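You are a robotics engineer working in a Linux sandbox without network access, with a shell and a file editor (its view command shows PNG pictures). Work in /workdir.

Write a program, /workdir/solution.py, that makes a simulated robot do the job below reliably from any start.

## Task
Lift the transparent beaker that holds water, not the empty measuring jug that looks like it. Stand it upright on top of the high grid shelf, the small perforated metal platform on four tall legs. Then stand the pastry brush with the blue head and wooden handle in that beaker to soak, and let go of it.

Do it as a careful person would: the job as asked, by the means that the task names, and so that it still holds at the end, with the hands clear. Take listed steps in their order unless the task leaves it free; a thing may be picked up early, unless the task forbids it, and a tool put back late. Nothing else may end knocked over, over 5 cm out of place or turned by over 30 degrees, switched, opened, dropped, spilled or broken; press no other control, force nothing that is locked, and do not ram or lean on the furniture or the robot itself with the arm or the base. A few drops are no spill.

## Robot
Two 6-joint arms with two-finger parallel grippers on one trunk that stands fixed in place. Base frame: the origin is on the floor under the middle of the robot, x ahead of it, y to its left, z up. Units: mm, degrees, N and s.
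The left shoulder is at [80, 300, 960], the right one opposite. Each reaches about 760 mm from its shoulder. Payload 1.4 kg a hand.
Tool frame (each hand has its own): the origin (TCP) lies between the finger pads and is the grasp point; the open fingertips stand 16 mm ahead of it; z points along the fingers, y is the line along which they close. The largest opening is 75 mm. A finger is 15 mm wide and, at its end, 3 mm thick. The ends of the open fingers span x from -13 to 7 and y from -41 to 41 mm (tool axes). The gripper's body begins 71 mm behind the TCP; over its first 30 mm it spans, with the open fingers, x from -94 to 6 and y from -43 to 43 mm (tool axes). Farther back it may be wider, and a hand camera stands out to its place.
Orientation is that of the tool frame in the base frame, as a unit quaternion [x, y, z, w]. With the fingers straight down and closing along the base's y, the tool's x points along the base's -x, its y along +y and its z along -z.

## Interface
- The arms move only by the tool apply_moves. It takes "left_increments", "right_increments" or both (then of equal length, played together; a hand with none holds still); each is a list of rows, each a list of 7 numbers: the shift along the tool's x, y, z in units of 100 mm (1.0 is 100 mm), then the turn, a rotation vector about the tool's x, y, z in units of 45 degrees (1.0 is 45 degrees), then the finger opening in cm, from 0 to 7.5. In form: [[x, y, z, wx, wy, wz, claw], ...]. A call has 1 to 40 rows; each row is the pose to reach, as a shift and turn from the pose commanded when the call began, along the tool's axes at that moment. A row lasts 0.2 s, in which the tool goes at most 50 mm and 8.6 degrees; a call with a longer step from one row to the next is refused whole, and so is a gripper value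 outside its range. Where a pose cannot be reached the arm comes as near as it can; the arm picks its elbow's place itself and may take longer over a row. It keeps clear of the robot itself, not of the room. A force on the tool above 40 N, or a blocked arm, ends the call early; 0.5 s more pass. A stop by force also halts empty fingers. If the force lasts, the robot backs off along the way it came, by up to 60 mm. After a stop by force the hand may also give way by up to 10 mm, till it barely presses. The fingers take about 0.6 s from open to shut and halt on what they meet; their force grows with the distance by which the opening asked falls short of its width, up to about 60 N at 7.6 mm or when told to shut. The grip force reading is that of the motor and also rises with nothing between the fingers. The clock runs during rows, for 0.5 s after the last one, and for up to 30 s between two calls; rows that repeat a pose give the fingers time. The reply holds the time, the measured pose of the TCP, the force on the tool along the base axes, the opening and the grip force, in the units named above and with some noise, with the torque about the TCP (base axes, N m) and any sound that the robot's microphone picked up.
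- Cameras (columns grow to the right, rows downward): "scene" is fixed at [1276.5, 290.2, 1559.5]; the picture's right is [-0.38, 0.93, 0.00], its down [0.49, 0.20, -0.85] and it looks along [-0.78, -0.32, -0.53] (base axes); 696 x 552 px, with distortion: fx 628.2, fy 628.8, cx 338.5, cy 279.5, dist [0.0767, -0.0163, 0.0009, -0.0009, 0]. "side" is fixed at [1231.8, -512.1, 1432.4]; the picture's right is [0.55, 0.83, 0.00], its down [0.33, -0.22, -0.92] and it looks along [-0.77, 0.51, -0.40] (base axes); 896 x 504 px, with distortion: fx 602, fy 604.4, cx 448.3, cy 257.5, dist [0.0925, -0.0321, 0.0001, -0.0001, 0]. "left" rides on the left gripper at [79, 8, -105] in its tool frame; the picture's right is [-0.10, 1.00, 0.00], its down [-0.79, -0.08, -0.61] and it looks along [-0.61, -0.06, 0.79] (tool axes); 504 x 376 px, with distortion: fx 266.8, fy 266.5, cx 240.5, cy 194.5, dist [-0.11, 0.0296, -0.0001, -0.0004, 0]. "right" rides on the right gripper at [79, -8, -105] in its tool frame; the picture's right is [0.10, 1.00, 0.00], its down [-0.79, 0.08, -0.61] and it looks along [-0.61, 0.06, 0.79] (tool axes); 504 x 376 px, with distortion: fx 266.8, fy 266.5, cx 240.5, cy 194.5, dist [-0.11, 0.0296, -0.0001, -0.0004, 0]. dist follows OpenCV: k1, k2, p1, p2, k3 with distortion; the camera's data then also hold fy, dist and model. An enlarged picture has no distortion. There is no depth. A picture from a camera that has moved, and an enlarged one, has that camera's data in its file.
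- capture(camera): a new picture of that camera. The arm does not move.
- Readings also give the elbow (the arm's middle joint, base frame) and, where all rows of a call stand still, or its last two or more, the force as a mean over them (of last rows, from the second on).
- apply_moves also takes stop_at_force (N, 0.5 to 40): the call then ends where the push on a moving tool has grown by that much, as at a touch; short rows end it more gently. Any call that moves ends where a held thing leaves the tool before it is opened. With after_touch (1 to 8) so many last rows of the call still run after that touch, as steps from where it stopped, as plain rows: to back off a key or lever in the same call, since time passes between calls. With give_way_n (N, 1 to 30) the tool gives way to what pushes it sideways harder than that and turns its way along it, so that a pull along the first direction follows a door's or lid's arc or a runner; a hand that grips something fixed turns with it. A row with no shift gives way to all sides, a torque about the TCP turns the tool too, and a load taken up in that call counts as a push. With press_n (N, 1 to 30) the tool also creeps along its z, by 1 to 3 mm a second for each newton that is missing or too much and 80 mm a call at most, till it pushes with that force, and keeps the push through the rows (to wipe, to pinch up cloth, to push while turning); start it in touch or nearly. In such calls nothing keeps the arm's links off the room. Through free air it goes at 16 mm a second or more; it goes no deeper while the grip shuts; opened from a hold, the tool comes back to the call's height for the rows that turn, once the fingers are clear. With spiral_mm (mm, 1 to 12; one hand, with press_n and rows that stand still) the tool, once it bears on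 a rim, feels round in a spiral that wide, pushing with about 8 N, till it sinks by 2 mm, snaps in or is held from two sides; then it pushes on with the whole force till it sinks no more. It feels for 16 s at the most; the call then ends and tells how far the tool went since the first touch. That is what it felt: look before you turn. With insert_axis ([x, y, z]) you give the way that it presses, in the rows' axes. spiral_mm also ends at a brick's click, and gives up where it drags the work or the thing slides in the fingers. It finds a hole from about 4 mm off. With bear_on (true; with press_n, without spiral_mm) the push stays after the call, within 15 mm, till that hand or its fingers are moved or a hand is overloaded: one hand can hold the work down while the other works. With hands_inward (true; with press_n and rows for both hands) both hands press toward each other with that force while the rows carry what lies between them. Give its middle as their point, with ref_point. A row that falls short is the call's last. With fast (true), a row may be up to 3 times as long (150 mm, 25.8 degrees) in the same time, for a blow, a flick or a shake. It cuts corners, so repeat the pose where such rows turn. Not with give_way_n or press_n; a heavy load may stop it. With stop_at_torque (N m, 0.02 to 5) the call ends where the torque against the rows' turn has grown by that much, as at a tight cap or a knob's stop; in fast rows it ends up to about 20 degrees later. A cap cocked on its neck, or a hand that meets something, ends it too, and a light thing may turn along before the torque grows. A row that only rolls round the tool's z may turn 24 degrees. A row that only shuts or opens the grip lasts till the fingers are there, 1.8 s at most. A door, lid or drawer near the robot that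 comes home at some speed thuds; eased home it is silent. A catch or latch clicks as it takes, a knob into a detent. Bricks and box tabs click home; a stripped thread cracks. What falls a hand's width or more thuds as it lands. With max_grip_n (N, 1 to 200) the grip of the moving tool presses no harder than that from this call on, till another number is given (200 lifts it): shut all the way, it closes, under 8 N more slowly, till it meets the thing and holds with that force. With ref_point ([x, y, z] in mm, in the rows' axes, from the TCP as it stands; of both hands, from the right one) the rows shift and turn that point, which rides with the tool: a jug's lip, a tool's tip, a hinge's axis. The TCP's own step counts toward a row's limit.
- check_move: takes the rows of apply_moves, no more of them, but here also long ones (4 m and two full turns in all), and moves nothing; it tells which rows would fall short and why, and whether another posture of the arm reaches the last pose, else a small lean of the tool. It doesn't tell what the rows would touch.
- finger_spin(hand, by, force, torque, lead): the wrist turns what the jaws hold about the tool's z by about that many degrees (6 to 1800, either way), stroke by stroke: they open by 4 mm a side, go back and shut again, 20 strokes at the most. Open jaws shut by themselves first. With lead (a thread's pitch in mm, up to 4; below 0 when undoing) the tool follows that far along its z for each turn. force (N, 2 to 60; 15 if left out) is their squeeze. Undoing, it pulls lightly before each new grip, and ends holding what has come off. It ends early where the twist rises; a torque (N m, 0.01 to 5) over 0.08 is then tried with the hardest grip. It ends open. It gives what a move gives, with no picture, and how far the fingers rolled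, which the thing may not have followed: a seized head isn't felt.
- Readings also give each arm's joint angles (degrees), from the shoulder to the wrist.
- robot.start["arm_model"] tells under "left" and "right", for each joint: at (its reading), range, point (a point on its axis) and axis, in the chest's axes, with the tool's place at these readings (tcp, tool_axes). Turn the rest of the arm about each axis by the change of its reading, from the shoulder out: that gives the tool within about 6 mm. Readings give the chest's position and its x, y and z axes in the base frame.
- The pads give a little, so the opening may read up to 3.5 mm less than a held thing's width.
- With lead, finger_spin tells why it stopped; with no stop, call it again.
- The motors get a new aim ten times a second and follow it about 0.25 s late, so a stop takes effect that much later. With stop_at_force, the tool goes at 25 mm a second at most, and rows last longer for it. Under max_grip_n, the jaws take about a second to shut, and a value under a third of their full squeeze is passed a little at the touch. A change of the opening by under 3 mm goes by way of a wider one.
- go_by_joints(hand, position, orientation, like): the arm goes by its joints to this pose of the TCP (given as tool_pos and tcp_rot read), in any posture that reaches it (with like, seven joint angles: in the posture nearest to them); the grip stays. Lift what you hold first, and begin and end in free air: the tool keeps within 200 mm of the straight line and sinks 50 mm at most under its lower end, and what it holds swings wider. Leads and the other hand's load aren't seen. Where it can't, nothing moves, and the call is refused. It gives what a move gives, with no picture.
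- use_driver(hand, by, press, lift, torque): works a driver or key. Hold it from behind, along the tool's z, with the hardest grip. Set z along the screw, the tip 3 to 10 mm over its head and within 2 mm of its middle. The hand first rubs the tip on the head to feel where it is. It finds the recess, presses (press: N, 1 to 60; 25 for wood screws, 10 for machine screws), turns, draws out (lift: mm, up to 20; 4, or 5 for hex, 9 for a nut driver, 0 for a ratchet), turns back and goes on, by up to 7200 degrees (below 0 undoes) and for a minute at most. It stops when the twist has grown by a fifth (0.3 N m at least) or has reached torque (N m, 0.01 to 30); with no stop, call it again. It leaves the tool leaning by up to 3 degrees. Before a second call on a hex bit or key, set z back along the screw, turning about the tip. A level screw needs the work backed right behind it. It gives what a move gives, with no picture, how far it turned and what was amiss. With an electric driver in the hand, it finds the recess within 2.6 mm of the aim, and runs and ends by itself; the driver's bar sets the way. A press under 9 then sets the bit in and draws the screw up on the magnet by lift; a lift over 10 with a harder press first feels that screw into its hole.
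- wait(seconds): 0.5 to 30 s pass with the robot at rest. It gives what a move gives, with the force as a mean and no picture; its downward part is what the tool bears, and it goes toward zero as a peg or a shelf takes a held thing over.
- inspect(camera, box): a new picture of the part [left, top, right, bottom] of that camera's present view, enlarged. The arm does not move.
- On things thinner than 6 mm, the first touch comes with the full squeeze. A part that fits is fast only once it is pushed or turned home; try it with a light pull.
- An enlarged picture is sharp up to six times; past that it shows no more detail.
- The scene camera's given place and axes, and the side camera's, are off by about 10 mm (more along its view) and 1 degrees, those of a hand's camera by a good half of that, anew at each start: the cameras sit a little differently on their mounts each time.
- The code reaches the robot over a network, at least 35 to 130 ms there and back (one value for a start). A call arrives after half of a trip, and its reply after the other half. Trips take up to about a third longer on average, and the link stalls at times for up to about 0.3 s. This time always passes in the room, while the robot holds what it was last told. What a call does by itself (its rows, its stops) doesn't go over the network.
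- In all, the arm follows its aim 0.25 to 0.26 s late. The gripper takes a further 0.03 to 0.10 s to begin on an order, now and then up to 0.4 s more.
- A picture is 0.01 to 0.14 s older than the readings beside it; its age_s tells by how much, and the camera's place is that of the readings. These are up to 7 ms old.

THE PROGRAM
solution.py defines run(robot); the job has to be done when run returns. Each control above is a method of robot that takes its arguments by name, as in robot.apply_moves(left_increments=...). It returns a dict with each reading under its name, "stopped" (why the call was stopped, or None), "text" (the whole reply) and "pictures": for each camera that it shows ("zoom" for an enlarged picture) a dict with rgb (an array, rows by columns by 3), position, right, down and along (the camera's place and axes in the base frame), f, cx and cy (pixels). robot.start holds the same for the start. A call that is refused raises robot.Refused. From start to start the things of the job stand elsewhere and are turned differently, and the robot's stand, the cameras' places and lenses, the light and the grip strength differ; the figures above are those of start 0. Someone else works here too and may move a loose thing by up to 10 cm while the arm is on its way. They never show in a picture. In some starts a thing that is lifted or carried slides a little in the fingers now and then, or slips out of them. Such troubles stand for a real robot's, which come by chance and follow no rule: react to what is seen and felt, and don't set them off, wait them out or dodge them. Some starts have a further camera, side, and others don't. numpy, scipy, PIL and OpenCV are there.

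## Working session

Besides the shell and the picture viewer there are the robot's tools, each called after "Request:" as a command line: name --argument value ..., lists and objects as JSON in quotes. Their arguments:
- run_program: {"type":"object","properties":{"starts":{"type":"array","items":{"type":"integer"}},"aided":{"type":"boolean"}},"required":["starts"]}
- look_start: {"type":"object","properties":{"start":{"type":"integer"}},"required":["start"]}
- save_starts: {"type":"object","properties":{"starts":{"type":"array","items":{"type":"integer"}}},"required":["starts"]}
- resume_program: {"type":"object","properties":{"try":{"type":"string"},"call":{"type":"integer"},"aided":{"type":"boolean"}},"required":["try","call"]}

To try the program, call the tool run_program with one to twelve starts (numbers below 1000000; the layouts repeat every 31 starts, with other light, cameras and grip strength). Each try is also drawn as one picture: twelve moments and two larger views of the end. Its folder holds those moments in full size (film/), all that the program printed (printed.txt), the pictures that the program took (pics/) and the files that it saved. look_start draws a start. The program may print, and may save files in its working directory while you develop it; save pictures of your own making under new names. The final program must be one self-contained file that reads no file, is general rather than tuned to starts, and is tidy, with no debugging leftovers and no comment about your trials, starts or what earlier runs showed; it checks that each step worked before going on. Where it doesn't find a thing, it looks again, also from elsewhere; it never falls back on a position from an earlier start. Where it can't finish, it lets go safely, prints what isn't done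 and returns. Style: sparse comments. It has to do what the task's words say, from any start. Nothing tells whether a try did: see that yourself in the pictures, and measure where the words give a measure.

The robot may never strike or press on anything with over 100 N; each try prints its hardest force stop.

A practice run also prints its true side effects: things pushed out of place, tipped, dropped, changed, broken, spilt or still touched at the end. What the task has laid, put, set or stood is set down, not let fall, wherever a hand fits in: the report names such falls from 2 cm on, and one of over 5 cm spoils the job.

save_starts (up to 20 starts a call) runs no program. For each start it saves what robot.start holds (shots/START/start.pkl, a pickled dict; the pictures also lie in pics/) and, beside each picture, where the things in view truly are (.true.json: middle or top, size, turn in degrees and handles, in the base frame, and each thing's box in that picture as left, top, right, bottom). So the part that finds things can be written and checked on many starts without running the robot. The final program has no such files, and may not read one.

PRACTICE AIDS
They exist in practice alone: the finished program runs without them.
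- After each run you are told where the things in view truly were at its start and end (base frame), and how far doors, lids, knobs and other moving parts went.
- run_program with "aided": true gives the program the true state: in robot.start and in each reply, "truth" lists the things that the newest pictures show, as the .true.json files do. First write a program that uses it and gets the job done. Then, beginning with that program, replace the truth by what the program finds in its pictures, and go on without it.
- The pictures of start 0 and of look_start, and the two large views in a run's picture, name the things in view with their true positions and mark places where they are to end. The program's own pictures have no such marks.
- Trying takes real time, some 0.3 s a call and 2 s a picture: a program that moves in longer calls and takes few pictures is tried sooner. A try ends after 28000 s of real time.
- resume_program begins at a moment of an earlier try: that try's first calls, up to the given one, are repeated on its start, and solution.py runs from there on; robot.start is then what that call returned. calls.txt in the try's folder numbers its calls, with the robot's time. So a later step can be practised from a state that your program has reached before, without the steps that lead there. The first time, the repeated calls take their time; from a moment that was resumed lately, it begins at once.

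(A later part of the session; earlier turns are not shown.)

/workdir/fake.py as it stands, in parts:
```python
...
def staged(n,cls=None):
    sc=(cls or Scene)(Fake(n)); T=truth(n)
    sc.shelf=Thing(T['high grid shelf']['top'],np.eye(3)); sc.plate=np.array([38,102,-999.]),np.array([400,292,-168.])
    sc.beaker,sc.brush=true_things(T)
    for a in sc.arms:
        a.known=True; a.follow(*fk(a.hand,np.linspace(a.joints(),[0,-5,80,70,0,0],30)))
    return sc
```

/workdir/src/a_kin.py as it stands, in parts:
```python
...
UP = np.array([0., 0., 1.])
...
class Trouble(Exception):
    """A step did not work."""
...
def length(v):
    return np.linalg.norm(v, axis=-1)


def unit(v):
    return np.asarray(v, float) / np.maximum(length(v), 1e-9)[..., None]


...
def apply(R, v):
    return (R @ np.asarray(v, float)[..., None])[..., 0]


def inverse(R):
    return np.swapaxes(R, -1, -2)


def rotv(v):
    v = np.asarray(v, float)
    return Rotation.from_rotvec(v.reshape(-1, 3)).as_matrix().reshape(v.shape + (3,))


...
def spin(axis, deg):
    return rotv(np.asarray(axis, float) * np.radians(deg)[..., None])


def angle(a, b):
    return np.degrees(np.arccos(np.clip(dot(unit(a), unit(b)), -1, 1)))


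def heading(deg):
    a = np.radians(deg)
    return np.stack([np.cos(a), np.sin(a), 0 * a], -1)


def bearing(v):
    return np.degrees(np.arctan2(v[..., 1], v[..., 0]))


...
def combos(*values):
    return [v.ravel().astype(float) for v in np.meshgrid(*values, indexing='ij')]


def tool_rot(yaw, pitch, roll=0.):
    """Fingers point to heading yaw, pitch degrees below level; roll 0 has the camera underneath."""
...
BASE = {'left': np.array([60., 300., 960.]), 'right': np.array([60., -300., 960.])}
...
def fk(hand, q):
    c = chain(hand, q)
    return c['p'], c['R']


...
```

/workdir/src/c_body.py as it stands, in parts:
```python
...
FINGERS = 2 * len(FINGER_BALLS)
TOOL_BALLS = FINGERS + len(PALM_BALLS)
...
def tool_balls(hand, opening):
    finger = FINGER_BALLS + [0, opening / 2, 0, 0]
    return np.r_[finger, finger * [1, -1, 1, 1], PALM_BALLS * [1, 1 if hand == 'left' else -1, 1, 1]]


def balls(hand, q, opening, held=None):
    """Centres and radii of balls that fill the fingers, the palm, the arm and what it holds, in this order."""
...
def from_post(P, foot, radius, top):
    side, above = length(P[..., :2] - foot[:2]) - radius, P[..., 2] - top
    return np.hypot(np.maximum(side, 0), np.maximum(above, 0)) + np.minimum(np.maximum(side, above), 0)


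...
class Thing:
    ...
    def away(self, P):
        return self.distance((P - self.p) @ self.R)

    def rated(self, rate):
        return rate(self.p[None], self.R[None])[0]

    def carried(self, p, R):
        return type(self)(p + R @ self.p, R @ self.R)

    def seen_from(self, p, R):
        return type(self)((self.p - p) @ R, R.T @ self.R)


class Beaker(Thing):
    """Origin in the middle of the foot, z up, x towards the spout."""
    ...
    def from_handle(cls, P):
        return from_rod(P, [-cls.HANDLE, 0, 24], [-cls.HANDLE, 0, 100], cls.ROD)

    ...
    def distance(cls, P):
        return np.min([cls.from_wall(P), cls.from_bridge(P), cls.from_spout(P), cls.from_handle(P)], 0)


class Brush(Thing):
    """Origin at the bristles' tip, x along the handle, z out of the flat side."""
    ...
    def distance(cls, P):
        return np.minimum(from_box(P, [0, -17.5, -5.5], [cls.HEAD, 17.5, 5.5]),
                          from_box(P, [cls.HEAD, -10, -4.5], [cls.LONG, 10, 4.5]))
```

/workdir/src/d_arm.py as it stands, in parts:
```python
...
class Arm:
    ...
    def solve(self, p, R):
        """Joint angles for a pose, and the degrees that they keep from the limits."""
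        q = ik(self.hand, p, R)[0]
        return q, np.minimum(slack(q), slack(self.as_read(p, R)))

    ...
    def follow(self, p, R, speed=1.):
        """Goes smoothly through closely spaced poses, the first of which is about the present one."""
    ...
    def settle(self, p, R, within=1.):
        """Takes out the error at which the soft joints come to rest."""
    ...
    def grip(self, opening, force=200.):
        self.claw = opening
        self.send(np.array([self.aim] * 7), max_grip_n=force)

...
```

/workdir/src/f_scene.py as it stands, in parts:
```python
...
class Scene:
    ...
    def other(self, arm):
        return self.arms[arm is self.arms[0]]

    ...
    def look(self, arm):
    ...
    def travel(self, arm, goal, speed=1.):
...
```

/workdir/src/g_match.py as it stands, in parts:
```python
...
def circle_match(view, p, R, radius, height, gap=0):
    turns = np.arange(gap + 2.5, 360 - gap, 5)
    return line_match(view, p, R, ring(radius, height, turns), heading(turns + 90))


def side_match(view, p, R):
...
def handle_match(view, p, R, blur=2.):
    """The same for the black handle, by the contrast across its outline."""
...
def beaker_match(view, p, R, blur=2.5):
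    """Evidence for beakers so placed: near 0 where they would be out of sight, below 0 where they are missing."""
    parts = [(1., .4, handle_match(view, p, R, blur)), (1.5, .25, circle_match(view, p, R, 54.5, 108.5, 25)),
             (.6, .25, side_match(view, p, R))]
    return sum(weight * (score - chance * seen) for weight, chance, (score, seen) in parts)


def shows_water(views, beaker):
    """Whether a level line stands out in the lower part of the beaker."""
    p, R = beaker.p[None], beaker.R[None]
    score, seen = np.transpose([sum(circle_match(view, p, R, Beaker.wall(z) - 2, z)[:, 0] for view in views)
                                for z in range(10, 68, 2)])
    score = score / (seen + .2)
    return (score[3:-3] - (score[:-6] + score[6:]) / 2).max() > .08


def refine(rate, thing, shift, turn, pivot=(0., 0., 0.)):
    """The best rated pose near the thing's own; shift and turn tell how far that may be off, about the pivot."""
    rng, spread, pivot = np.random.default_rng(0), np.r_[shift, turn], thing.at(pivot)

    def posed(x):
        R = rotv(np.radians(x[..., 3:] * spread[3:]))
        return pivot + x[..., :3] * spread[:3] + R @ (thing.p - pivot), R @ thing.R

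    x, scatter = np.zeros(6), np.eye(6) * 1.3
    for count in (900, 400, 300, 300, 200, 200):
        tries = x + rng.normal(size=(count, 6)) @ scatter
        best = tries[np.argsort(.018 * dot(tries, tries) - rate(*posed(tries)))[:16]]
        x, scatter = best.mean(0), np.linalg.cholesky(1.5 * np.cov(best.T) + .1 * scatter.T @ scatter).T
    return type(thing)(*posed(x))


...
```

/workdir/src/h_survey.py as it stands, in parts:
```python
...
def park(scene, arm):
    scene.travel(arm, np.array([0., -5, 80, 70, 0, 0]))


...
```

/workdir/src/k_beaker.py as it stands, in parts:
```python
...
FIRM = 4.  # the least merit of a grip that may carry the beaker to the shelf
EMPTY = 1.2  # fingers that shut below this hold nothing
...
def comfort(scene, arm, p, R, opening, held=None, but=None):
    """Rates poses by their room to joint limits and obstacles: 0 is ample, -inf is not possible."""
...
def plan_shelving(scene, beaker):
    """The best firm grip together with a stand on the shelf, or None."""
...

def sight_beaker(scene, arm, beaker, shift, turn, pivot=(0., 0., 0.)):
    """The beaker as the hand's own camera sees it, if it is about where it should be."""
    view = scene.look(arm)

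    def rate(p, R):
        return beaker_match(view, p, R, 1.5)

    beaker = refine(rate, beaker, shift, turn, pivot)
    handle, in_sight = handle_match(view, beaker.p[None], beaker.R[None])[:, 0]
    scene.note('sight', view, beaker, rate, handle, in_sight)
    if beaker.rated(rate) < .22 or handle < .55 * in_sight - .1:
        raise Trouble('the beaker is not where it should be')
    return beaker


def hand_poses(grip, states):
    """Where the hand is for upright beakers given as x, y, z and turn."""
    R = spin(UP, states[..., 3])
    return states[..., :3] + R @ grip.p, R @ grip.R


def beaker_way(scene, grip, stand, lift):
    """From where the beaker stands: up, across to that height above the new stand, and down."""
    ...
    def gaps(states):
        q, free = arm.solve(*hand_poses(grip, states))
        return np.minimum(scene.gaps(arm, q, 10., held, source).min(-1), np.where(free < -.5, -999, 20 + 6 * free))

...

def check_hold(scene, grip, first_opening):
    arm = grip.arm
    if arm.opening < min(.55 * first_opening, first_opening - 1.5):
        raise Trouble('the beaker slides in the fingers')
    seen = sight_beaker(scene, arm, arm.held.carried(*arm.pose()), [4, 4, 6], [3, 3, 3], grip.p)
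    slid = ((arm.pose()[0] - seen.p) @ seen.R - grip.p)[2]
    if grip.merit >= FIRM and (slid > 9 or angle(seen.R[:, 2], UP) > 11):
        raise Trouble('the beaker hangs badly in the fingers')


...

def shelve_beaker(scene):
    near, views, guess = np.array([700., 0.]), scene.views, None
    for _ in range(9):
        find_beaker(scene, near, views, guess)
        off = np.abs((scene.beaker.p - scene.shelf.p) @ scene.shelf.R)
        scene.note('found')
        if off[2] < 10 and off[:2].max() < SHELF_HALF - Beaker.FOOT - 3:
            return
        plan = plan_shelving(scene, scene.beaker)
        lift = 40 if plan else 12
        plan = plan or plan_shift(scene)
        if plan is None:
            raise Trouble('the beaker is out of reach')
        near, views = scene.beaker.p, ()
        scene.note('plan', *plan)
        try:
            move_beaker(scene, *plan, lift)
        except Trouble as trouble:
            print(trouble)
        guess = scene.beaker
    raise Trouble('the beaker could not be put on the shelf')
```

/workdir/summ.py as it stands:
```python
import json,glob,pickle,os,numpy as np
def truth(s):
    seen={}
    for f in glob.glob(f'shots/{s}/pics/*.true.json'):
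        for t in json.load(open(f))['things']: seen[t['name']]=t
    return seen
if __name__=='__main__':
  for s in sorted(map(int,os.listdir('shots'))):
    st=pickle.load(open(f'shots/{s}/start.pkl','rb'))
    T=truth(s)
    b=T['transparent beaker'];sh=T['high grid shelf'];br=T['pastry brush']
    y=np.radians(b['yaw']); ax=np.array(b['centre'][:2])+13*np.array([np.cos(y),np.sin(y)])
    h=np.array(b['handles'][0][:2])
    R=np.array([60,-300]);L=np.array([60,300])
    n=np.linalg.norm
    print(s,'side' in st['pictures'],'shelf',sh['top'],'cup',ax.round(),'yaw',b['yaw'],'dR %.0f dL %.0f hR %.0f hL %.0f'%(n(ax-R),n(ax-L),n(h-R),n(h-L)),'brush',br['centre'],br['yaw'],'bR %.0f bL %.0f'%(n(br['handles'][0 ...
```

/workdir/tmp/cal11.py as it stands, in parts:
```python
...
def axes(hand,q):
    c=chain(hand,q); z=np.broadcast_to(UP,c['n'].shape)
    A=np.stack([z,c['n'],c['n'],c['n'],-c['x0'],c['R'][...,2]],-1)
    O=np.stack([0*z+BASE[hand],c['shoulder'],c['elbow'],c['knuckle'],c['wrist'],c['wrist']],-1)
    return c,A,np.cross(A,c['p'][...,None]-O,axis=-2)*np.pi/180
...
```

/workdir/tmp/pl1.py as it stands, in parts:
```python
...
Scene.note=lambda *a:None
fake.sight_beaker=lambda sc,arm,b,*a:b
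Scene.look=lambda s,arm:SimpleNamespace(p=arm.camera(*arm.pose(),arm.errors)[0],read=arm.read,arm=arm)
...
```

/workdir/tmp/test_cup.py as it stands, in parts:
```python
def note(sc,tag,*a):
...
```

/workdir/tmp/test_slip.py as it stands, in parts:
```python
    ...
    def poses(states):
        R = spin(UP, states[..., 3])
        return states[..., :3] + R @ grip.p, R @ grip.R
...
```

View /workdir/tmp/m.png

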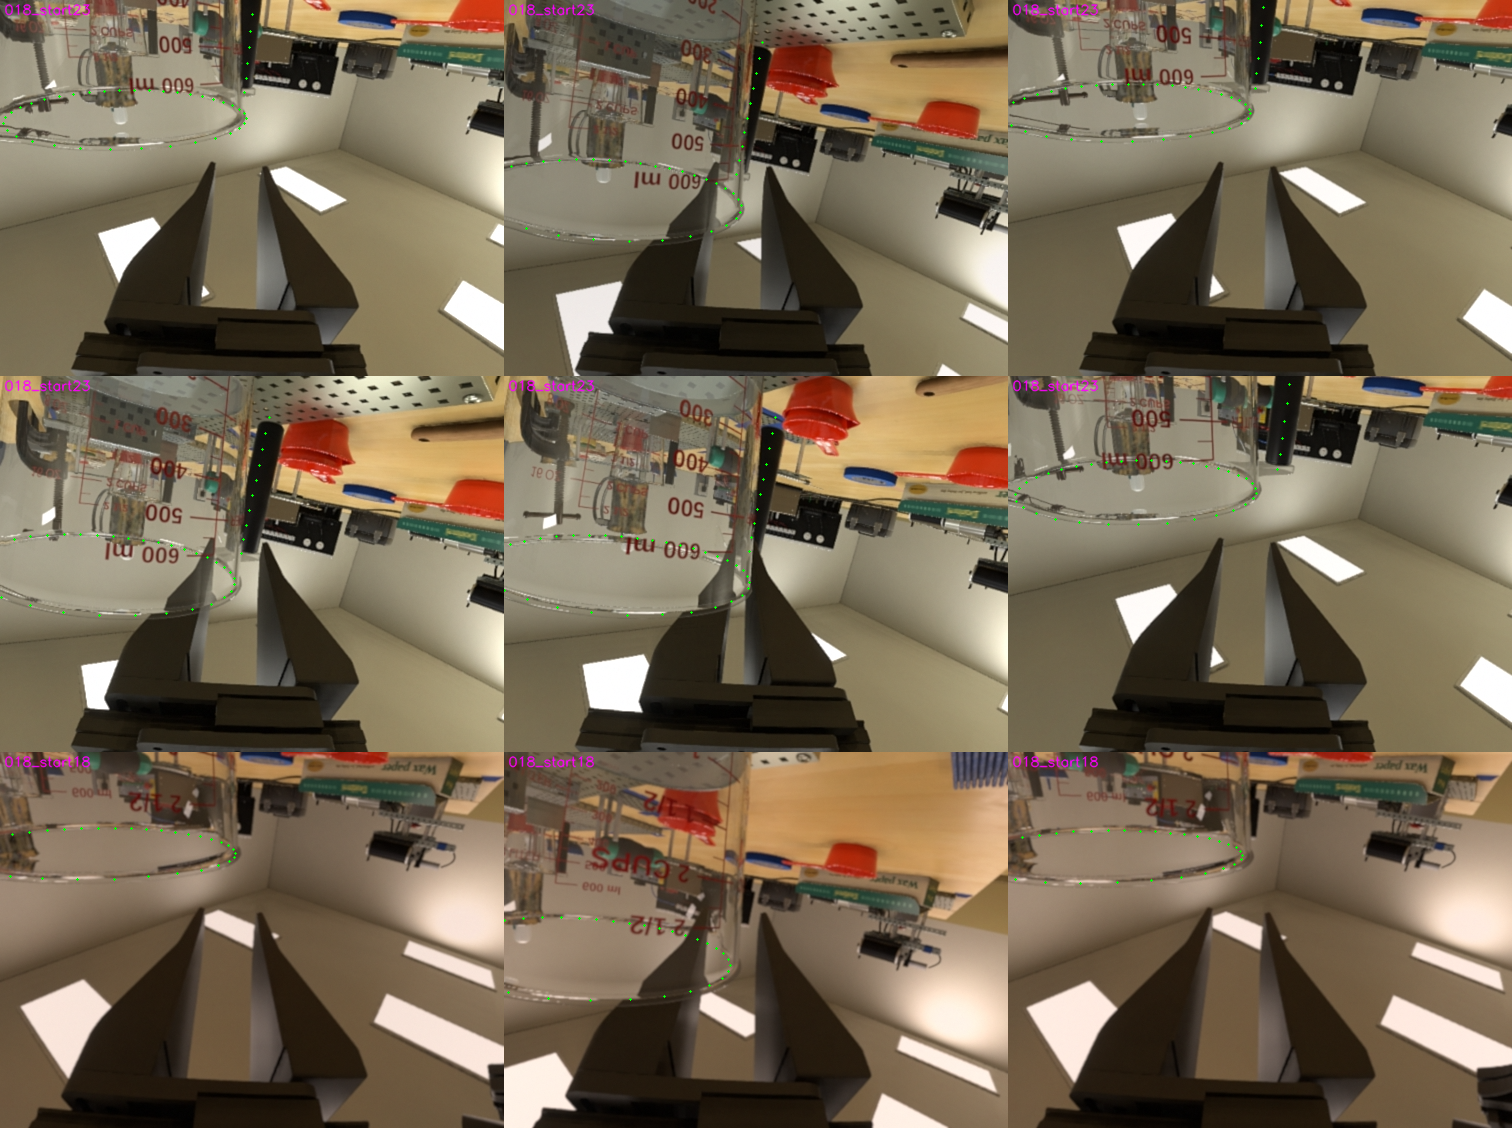

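```bash
cd /workdir && python - <<'EOF'
s=open('src/g_match.py').read()
a=s.index('    parts = [(1., .4, handle_match'); b=s.index('def shows_water')
s=s[:a]+'''    grip = np.array([-Beaker.HANDLE, 0, 60])
    line = grip + unit(apply(inverse(R), view.p - p) - grip)[:, None] * np.arange(30, 130, 16)[:, None]
    behind = (from_post(line, 0 * UP, Beaker.RIM, Beaker.HEIGHT) < 3).any(1)
    parts = [(np.where(behind, .5, 1), .4, handle_match(view, p, R, blur)),
             (1.5, .25, circle_match(view, p, R, 54.5, 108.5, 25)), (.6, .25, side_match(view, p, R))]
    return sum(weight * (score - chance * seen) for weight, chance, (score, seen) in parts)


'''+s[b:]
s=s.replace('''def refine(rate, thing, shift, turn, pivot=(0., 0., 0.)):''','''def refine(rate, thing, shift, turn, pivot=(0., 0., 0.), axes=np.eye(3)):''')
s=s.replace('''        R = rotv(np.radians(x[..., 3:] * spread[3:]))
        return pivot + x[..., :3] * spread[:3] + R @ (thing.p - pivot), R @ thing.R''','''        R = rotv(np.radians(x[..., 3:] * spread[3:]) @ axes.T)
        return pivot + x[..., :3] * spread[:3] @ axes.T + R @ (thing.p - pivot), R @ thing.R''')
open('src/g_match.py','w').write(s)

s=open('src/k_beaker.py').read()
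a=s.index('def sight_beaker('); b=s.index('def hand_poses')
s=s[:a]+'''def sight_beaker(scene, grip, beaker, shift, turn):
    """The beaker as the gripping hand's camera sees it, or None if it is not about where it should be."""
    view = scene.look(grip.arm)

    def rate(p, R):
        return beaker_match(view, p, R, 1.5)

    beaker = refine(rate, beaker, shift, turn, grip.p)
    handle, in_sight = handle_match(view, beaker.p[None], beaker.R[None])[:, 0]
    scene.note('sight', view, beaker, rate, handle, in_sight)
    by_handle = Beaker.from_handle(grip.p) < 0
    return None if beaker.rated(rate) < .22 or by_handle and handle < .6 * in_sight - .1 else beaker


'''+s[b:]
a=s.index('def check_hold('); b=s.index('def shelve_beaker')
s=s[:a]+'''def sight_held(scene, grip):
    return sight_beaker(scene, grip, grip.arm.held.carried(*grip.arm.pose()), [4, 4, 6], [4, 4, 4])


def holds_well(scene, grip):
    seen = sight_held(scene, grip)
    if seen is None or grip.merit < FIRM:
        return seen is not None
    return ((grip.arm.pose()[0] - seen.p) @ seen.R - grip.p)[2] < 9 and angle(seen.R[:, 2], UP) < 11


def righted(scene, grip, state):
    """The hand's pose that brings the beaker, as it now hangs, to its stand, as upright as the arm can."""
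    arm, seen = grip.arm, sight_held(scene, grip)
    p, R = arm.pose()
    for share in (1, .5, 0) if seen else ():
        turn = rotv(share * np.cross(seen.R[:, 2], UP))
        low = Beaker.FOOT * length((turn @ seen.R)[:2, 2])
        pose = state[:3] + low * UP + turn @ (p - seen.p), turn @ R
        if comfort(scene, arm, pose[0] + np.outer([0, 20], UP), np.array([pose[1]] * 2), arm.opening).min() > -np.inf:
            return pose
    return hand_poses(grip, state)


def set_down(scene, grip, state):
    """Lowers the beaker till its stand bears it, and lets go."""
    arm = grip.arm
    height = max((arm.pose()[0] - hand_poses(grip, state)[0])[2], 0)
    p, R = righted(scene, grip, state)
    arm.line(p + height * UP, R, .3)
    scene.note('hover')
    arm.line(p, R, .15)
    if arm.opening < EMPTY:
        raise Trouble('the beaker left the fingers')
    arm.held, arm.trim = None, np.zeros(6)
    scene.beaker = Beaker(state[:3], spin(UP, state[3]))
    arm.line(p - 4 * UP, R, .05)
    arm.line(arm.pose()[0] * UP + p * [1, 1, 0], R, .1)
    scene.note('borne')
    arm.grip(grip.opening)


def carry(scene, grip, way):
    """Takes the gripped beaker along the way in short legs; if the hold fails early, it goes back."""
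    arm, least = grip.arm, min(.5 * grip.arm.opening, grip.arm.opening - 1.5)
    legs = [np.linspace(a, b, int(length(b - a) / 70) + 2)[1:] for a, b in zip(way[1:-2], way[2:-1])]
    states, passed = np.concatenate([way[:2]] + legs), 0
    try:
        for passed, (a, b) in enumerate(zip(states, states[1:])):
            scene.been_high |= b[2] > scene.shelf.p[2]
            arm.follow(*hand_poses(grip, np.linspace(a, b, 30)), .5 if passed else .2)
            if not passed:
                arm.settle(*hand_poses(grip, b), 4.)
                scene.note('raised')
            if arm.opening < least and passed < len(states) / 2 or not (passed or holds_well(scene, grip)):
                raise Trouble('the beaker is not held well')
        arm.settle(*hand_poses(grip, states[-1]), 3.)
    except Trouble:
        if arm.opening >= EMPTY:
            for state in states[1:passed + 1][::-1]:
                arm.line(*hand_poses(grip, state), .4)
            set_down(scene, grip, way[0])
        raise
    set_down(scene, grip, way[-1])


def move_beaker(scene, grip, stand, lift):
    arm = grip.arm

    def pose(share=0.):
        return scene.beaker.at(grip.p + share * grip.back), scene.beaker.R @ (grip.ready if share == 1 else grip.R)

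    def check():
        scene.beaker = sight_beaker(scene, grip, scene.beaker, [3, 3, 3], [0, 0, 1.5])
        if scene.beaker is None:
            raise Trouble('the beaker is no longer where it was seen')

    park(scene, scene.other(arm))
    arm.grip(grip.opening)
    scene.travel(arm, arm.solve(*pose(1))[0])
    arm.settle(*pose(1), 2.)
    check()
    try:
        arm.line(*pose(.1), .3)
        arm.settle(*pose())
        check()
        arm.settle(*pose())
        way = beaker_way(scene, grip, stand, lift)
        arm.grip(0.)
        scene.note('shut')
        if not EMPTY < arm.opening < grip.opening - 9:
            raise Trouble('the fingers did not get the beaker')
        arm.held, scene.beaker = scene.beaker.seen_from(*pose()), None
        carry(scene, grip, way)
    finally:
        arm.held = None
        arm.grip(grip.opening)
        p, R = arm.pose()
        arm.line(p + R @ grip.R.T @ grip.back, R, .3)


'''+s[b:]
open('src/k_beaker.py','w').write(s)
s=open('tmp/pl1.py').read().replace("lambda sc,arm,b,*a:b","lambda sc,grip,b,*a:b"); open('tmp/pl1.py','w').write(s)
EOF
cat > src/m_brush.py <<'EOF'


# ---------------------------------------------------------------- grips on the brush, and poses for it

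BRUSH_OPENING = 36.
NEAR_END = 150.  # a grip beyond this place on the handle stays above the beaker's rim
LEAN = 27.


def brush_grips(places, pitches, leans, lying):
    place, way, pitch, lean = combos(places, [0, 180], pitches, leans)
    R = spin([1., 0, 0], lean) @ tool_rot(way, pitch)
    if lying:
        corner = np.c_[np.clip(.7 * (90 - pitch) - 1, -8, 6), 0 * pitch, 0 * pitch + 16]
        p = np.c_[place, 0 * place, np.abs(lean) / 7 - Brush.THICK / 2] - apply(R, corner)
    else:
        p = np.outer(place, [1, 0, 0]) - R @ [-3, 0, 5]
    return SimpleNamespace(p=p, R=R, place=place, pitch=pitch, lean=lean)


def in_hand(p, R):
    """The brush in the frame of a tool that has this pose in the brush's own frame."""
    return Brush(np.zeros(3), np.eye(3)).seen_from(p, R)


def tool_for(held, p, R):
    """The tool's poses that give the held thing these poses."""
    R = R @ held.R.T
    return p - R @ held.p, R


def best_dip(scene, arm, held):
    """The pose, head down and leaning in the beaker, to which this hold can best bring the brush."""
    side, twist = combos(np.arange(0, 360, 15), np.arange(0, 360, 15))
    R = spin(UP, side) @ spin([0., 1, 0], LEAN - 90) @ spin([1., 0, 0], twist)
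    low = np.abs(R[:, 2, 1]) * Brush.WIDE / 2 + np.abs(R[:, 2, 2]) * Brush.THICK / 2
    p = scene.beaker.p - 14 * heading(side) + np.outer(low + 6, UP)
    at, turn = tool_for(held, p, R)
    ease = np.zeros(len(p))
    for step in (0, 120 * UP, 50 * UP, -75 * turn[..., 2]):
        ok = ease > -np.inf
        ease[ok] = np.minimum(ease[ok], comfort(scene, arm, (at + step)[ok], turn[ok], BRUSH_OPENING, but=scene.brush))
    q = arm.solve(at + 120 * UP, turn)[0]
    ease -= np.maximum(50 - q[:, 2], 0) / 40 + np.abs(q[:, 4:]).sum(1) / 400
    k = ease.argmax()
    return Brush(p[k], R[k]), ease[k]


def hands_apart(giver, held, taker, p, R):
    """The gap between the two hands for grips of the taker, given in the brush's frame, while each comes or goes."""
    def cloud(arm, p, R):
        tool = tool_balls(arm.hand, BRUSH_OPENING)
        tool = np.r_[tool, tool - [0, 0, 28, 0], tool - [0, 0, 56, 0]]
        return p[..., None, :] + tool[:, :3] @ inverse(R), tool[:, 3]

    (theirs, r0), (ours, r1) = cloud(giver, -held.p @ held.R, held.R.T), cloud(taker, p, R)
    gap = (cdist(ours.reshape(-1, 3), theirs) - r0).min(1).reshape(len(p), -1) - r1
    return np.minimum(gap.min(1), (Brush.distance(ours) - r1)[:, FINGERS:TOOL_BALLS].min(1))


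def takers_grips(scene, arm):
    """Grips in free air with their merit: those that can dip the brush, or else some that leave its end free."""
    grips = brush_grips([182], [50, 65, 80, 95, 110, 125], [0, 90, 180, 270], False)
    ease = np.repeat([best_dip(scene, arm, in_hand(p, R))[1] for p, R in zip(grips.p[::4], grips.R[::4])], 4)
    grips.dips = ease.max() > -np.inf
    if not grips.dips:
        grips, ease = brush_grips([85], [50, 65, 80, 95, 110, 125], [0, 90, 180, 270], False), -3
        grips.dips = False
    grips.merit = ease - np.abs(grips.pitch - 90) / 100 - (grips.lean % 180 > 0) / 4
    return grips


def plan_handover(scene, giver, held, grips, over):
    """The taker's grip and a pose of the brush, about over that point, where the two hands can meet."""
    taker = scene.other(giver)
    merit = grips.merit + np.interp(hands_apart(giver, held, taker, grips.p, grips.R), [8, 9, 25], [-1e3, -1, 0])
    q = scene.rng.uniform([-45, -25, 48, -70, -68, -95], [45, 70, 125, 70, 68, 95], (40000, 6))
    q[:, 0] += bearing(over - BASE[taker.hand])
    p, R = fk(taker.hand, q)
    ok = (length((p - over)[:, :2]) < 260) & (p[:, 2] > over[2] + 70) & (p[:, 2] < over[2] + 380)
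    q, p, R, best = q[ok], p[ok], R[ok], None
    for k in np.argsort(-merit)[:10]:
        if merit[k] < -100 or best and merit[k] < best.score:
            break
        turn = R @ grips.R[k].T
        tip = p - turn @ grips.p[k]
        pose, middle = tool_for(held, tip, turn), tip + turn @ [100, 0, 0]
        (own, free), ready = giver.solve(*pose), taker.solve(p - 55 * R[..., 2], R)
        free = np.min([free, ready[1], giver.solve(pose[0] - 55 * pose[1][..., 2], pose[1])[1], own[:, 2] - 35], 0)
        score = merit[k] + np.minimum(free - 14, 0) / 12 - length(middle - over - 170 * UP) / 200
        some = [j for j in np.argsort(np.where(free > 3, -score, np.inf))[:60] if free[j] > 3]
        for j in some:
            if best and score[j] < best.score:
                break
            (ours, r0), (theirs, r1) = balls(giver.hand, own[j], 20.), balls(taker.hand, np.array([q[j], ready[0][j]]), 20.)
            apart = cdist(ours, theirs.reshape(-1, 3)).reshape(len(r0), 2, -1).min(1) - r0[:, None] - r1
            apart[:TOOL_BALLS, :TOOL_BALLS] = np.inf
            room = min(scene.gaps(giver, own[j], 20., held, scene.brush, True).min(), apart.min(),
                       scene.gaps(taker, np.array([q[j], ready[0][j]]), BRUSH_OPENING, None, scene.brush, True).min())
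            if room > 30:
                best = SimpleNamespace(score=score[j], p=grips.p[k], R=grips.R[k], brush=Brush(tip[j], turn[j]))
    return best


def plan_pick(scene):
    """The best grip on the lying brush from which it can get into the beaker, directly or by way of the other hand."""
    brush, picks = scene.brush, []
    grips = brush_grips([75, 90, 105, 120, 160, 180], np.r_[42:60:3, 60:121:10], [-18, -12, -6, 0, 6, 12, 18], True)
    merit = -(grips.lean / 9) ** 2 - np.maximum(55 - grips.pitch, 0) / 12 - np.abs(grips.place - 100) / 80
    p, R = brush.at(grips.p), brush.R @ grips.R
    for arm in scene.arms:
        q, free = arm.solve(p, R)
        for lift in (lift_step(arm, brush.p, 35), lift_step(arm, brush.p, 60)):
            free = np.minimum(free, arm.solve(p + lift, R)[1] + 2)
        ok = np.flatnonzero(free > 0)
        gap = scene.gaps(arm, q[ok], BRUSH_OPENING, None, brush, True)
        P, radii = balls(arm.hand, q[ok], BRUSH_OPENING)
        gap = np.minimum(gap, brush.away(P) - radii + 3)
        ease = np.minimum(gap[:, FINGERS:].min(1) - 14, 0) / 8 + np.minimum(free[ok] - 10, 0) / 10
        fits = (gap[:, FINGERS:].min(1) > 4) & (gap[:, :FINGERS].min(1) > -8)
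        picks += [SimpleNamespace(arm=arm, p=grips.p[k], R=grips.R[k], place=grips.place[k], score=merit[k] + e)
                  for k, e in zip(ok[fits], ease[fits])]
    picks.sort(key=lambda pick: -pick.score)
    takes = {arm: takers_grips(scene, arm) for arm in scene.arms}
    direct = [(pick.score + best_dip(scene, pick.arm, in_hand(pick.p, pick.R))[1], pick)
              for pick in picks if pick.place > NEAR_END and takes[pick.arm].dips][:60]
    score, pick = max(direct + [(-np.inf, None)], key=lambda entry: entry[0])
    if score > -3.5:
        return pick
    for dips in (True, False):
        useful = [one for one in picks if takes[scene.other(one.arm)].dips == dips and (one.place < NEAR_END) == dips]
        for one in useful[:8]:
            if one.score - 2 > score and plan_handover(scene, one.arm, in_hand(one.p, one.R),
                                                       takes[scene.other(one.arm)], brush.at(Brush.MIDDLE)):
                return one
    return pick if score > -np.inf else None


def lift_step(arm, p, height):
    return height * (UP + .3 * heading(bearing(BASE[arm.hand] - p)))
EOF
cat > tmp/pl3.py <<'EOF'
import sys; sys.path.insert(0,'.')
from fake import *
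import fake
def stage(n):
    sc=staged(n); plan=plan_shelving(sc,sc.beaker)
    sc.beaker=plan[1] if plan else Beaker(sc.shelf.p,spin(UP,60)); return sc
def describe(sc):
    t=time.time(); pick=plan_pick(sc)
    if pick is None: print('NONE'); return
    held=in_hand(pick.p,pick.R); z=pick.R[:,2]
    print(pick.arm.hand,'at',pick.place,'phi %.0f lean %.0f score %.1f'%(angle(z,[1,0,0]),np.degrees(np.arctan2(z[1],-z[2])),pick.score),end=' ')
    if pick.place>NEAR_END and best_dip(sc,pick.arm,held)[1]>-np.inf: print('DIRECT %.1f'%best_dip(sc,pick.arm,held)[1],end=' ')
    else:
        o=sc.other(pick.arm); h=plan_handover(sc,pick.arm,held,takers_grips(sc,o),sc.brush.at(Brush.MIDDLE))
        d,e=best_dip(sc,o,in_hand(h.p,h.R))
        print('hand %.1f'%h.score,h.brush.at([100,0,0]),'take',round(h.p[0]),'phi %.0f'%angle(h.R[:,2],[1,0,0]),'dip %.1f'%e,end=' ')
    print('t %.1f'%(time.time()-t))
if __name__=='__main__':
  for n in map(int,sys.argv[1:]) if sys.argv[1:] else range(31):
    sc=stage(n); print(n,sc.brush.at([103,0,0])[:2],round(bearing(sc.brush.R[:,0])),end=' '); describe(sc)
EOF
python tmp/pl3.py
```

```text
0 [568. -30.] 82 left at 120.0 phi 132 lean -12 score -2.6 hand -0.3 [ 574.7  -14.6 1011.8] take 179 phi 95 dip -0.0 t 0.9
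1 [518.  99.] 101 left at 105.0 phi 123 lean 0 score -0.1 hand -0.2 [ 539.5   82.6 1018.1] take 179 phi 95 dip -0.0 t 0.8
2 [620. 103.] 76 NONE
3 [553. 108.] 99 left at 180.0 phi 100 lean 0 score -1.9 DIRECT -0.0 t 1.2
4 [576. 167.] -77 left at 105.0 phi 57 lean 0 score -0.1 hand -0.5 [ 578.9  157.1 1025.8] take 179 phi 95 dip -0.0 t 0.8
5 [547. 101.] -97 left at 105.0 phi 57 lean 6 score -0.5 hand -0.5 [ 548.5  131.5 1039.5] take 178 phi 80 dip -0.1 t 1.3
6 [590.  22.] 104 left at 120.0 phi 126 lean -6 score -0.8 hand -0.7 [ 505.1  -16.7 1011. ] take 179 phi 95 dip -0.0 t 0.7
7 [554.  94.] 84 left at 160.0 phi 100 lean -6 score -1.5 DIRECT -0.0 t 1.1
8 [592.  96.] 94 left at 120.0 phi 126 lean -6 score -0.8 hand -0.4 [ 591.5  125.6 1000.2] take 179 phi 95 dip -0.0 t 0.6
9 [601. 216.] -41 left at 105.0 phi 57 lean 0 score -0.1 hand -0.6 [ 551.1  259.8 1020.3] take 179 phi 95 dip -0.0 t 1.2
10 [523. -32.] -77 left at 105.0 phi 57 lean 0 score -0.1 hand -0.5 [ 541.4  -10.6 1016.9] take 179 phi 95 dip -0.0 t 1.3
11 [591. 183.] 9 left at 105.0 phi 57 lean 0 score -0.1 hand -0.5 [ 545.7  165.5 1035.5] take 179 phi 95 dip -0.0 t 1.3
12 [617. 230.] -105 left at 160.0 phi 90 lean 12 score -3.2 DIRECT -0.1 t 0.7
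13 [579. 176.] 101 left at 160.0 phi 100 lean 0 score -1.7 DIRECT -0.3 t 1.1
14 [588. -45.] -93 left at 75.0 phi 45 lean 12 score -3.0 hand -0.4 [ 604.1  -21.4 1027.4] take 179 phi 95 dip -0.0 t 0.9
15 [527.  50.] -82 left at 105.0 phi 57 lean 0 score -0.1 hand -0.5 [ 521.    70.4 1032.2] take 178 phi 80 dip -0.1 t 1.6
16 [520.  28.] 90 left at 105.0 phi 123 lean 0 score -0.1 hand -0.4 [ 533.4   49.7 1011.8] take 179 phi 95 dip -0.0 t 1.2
17 [523. 141.] -86 left at 180.0 phi 70 lean 6 score -1.4 DIRECT -0.8 t 1.1
18 [598.  31.] -84 left at 90.0 phi 48 lean 6 score -1.2 hand -0.5 [ 600.1   64.8 1039.5] take 178 phi 80 dip -0.1 t 1.0
19 [565.  90.] 166 left at 105.0 phi 123 lean 0 score -0.1 hand -0.3 [ 595.7   77.9 1071.7] take 179 phi 95 dip -0.0 t 0.8
20 [585. 101.] -147 left at 105.0 phi 126 lean 0 score -0.1 hand -0.3 [ 602.8  140.2 1018.9] take 178 phi 80 dip -0.1 t 1.2
21 [516.  57.] -92 left at 105.0 phi 57 lean 0 score -0.1 hand -0.4 [ 514.7   78.1 1032.2] take 178 phi 80 dip -0.1 t 1.4
22 [580.  77.] -102 left at 105.0 phi 57 lean 12 score -1.8 hand -0.4 [ 592.   111.8 1035.5] take 179 phi 95 dip -0.0 t 0.8
23 [628.  95.] 6 left at 90.0 phi 54 lean 0 score -0.2 hand -0.4 [ 602.8   97.5 1035.5] take 179 phi 95 dip -0.0 t 0.8
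24 [595.  32.] -89 left at 75.0 phi 60 lean 6 score -1.7 hand -1.1 [ 639.2  134.3 1114.3] take 182 phi 125 dip -0.0 t 1.2
25 [519.  39.] 95 left at 105.0 phi 123 lean 0 score -0.1 hand -0.6 [ 527.5   49.3 1101.7] take 181 phi 110 dip -0.0 t 2.0
26 [535.  12.] 108 left at 105.0 phi 123 lean 0 score -0.1 hand -0.6 [ 538.4  -53.9 1056.2] take 182 phi 125 dip -0.0 t 2.1
27 [526. -14.] -107 left at 105.0 phi 60 lean 6 score -0.6 hand -1.1 [ 487.1  105.  1076.2] take 178 phi 80 dip -0.1 t 1.7
28 [567. 183.] 77 left at 160.0 phi 90 lean -12 score -2.5 DIRECT -0.1 t 1.0
29 [582. 187.] -104 left at 160.0 phi 90 lean 12 score -2.5 DIRECT -0.3 t 0.9
30 [520.  46.] -82 left at 105.0 phi 57 lean 0 score -0.1 hand -0.4 [ 520.2   71.4 1032.2] take 178 phi 80 dip -0.1 t 1.5
```

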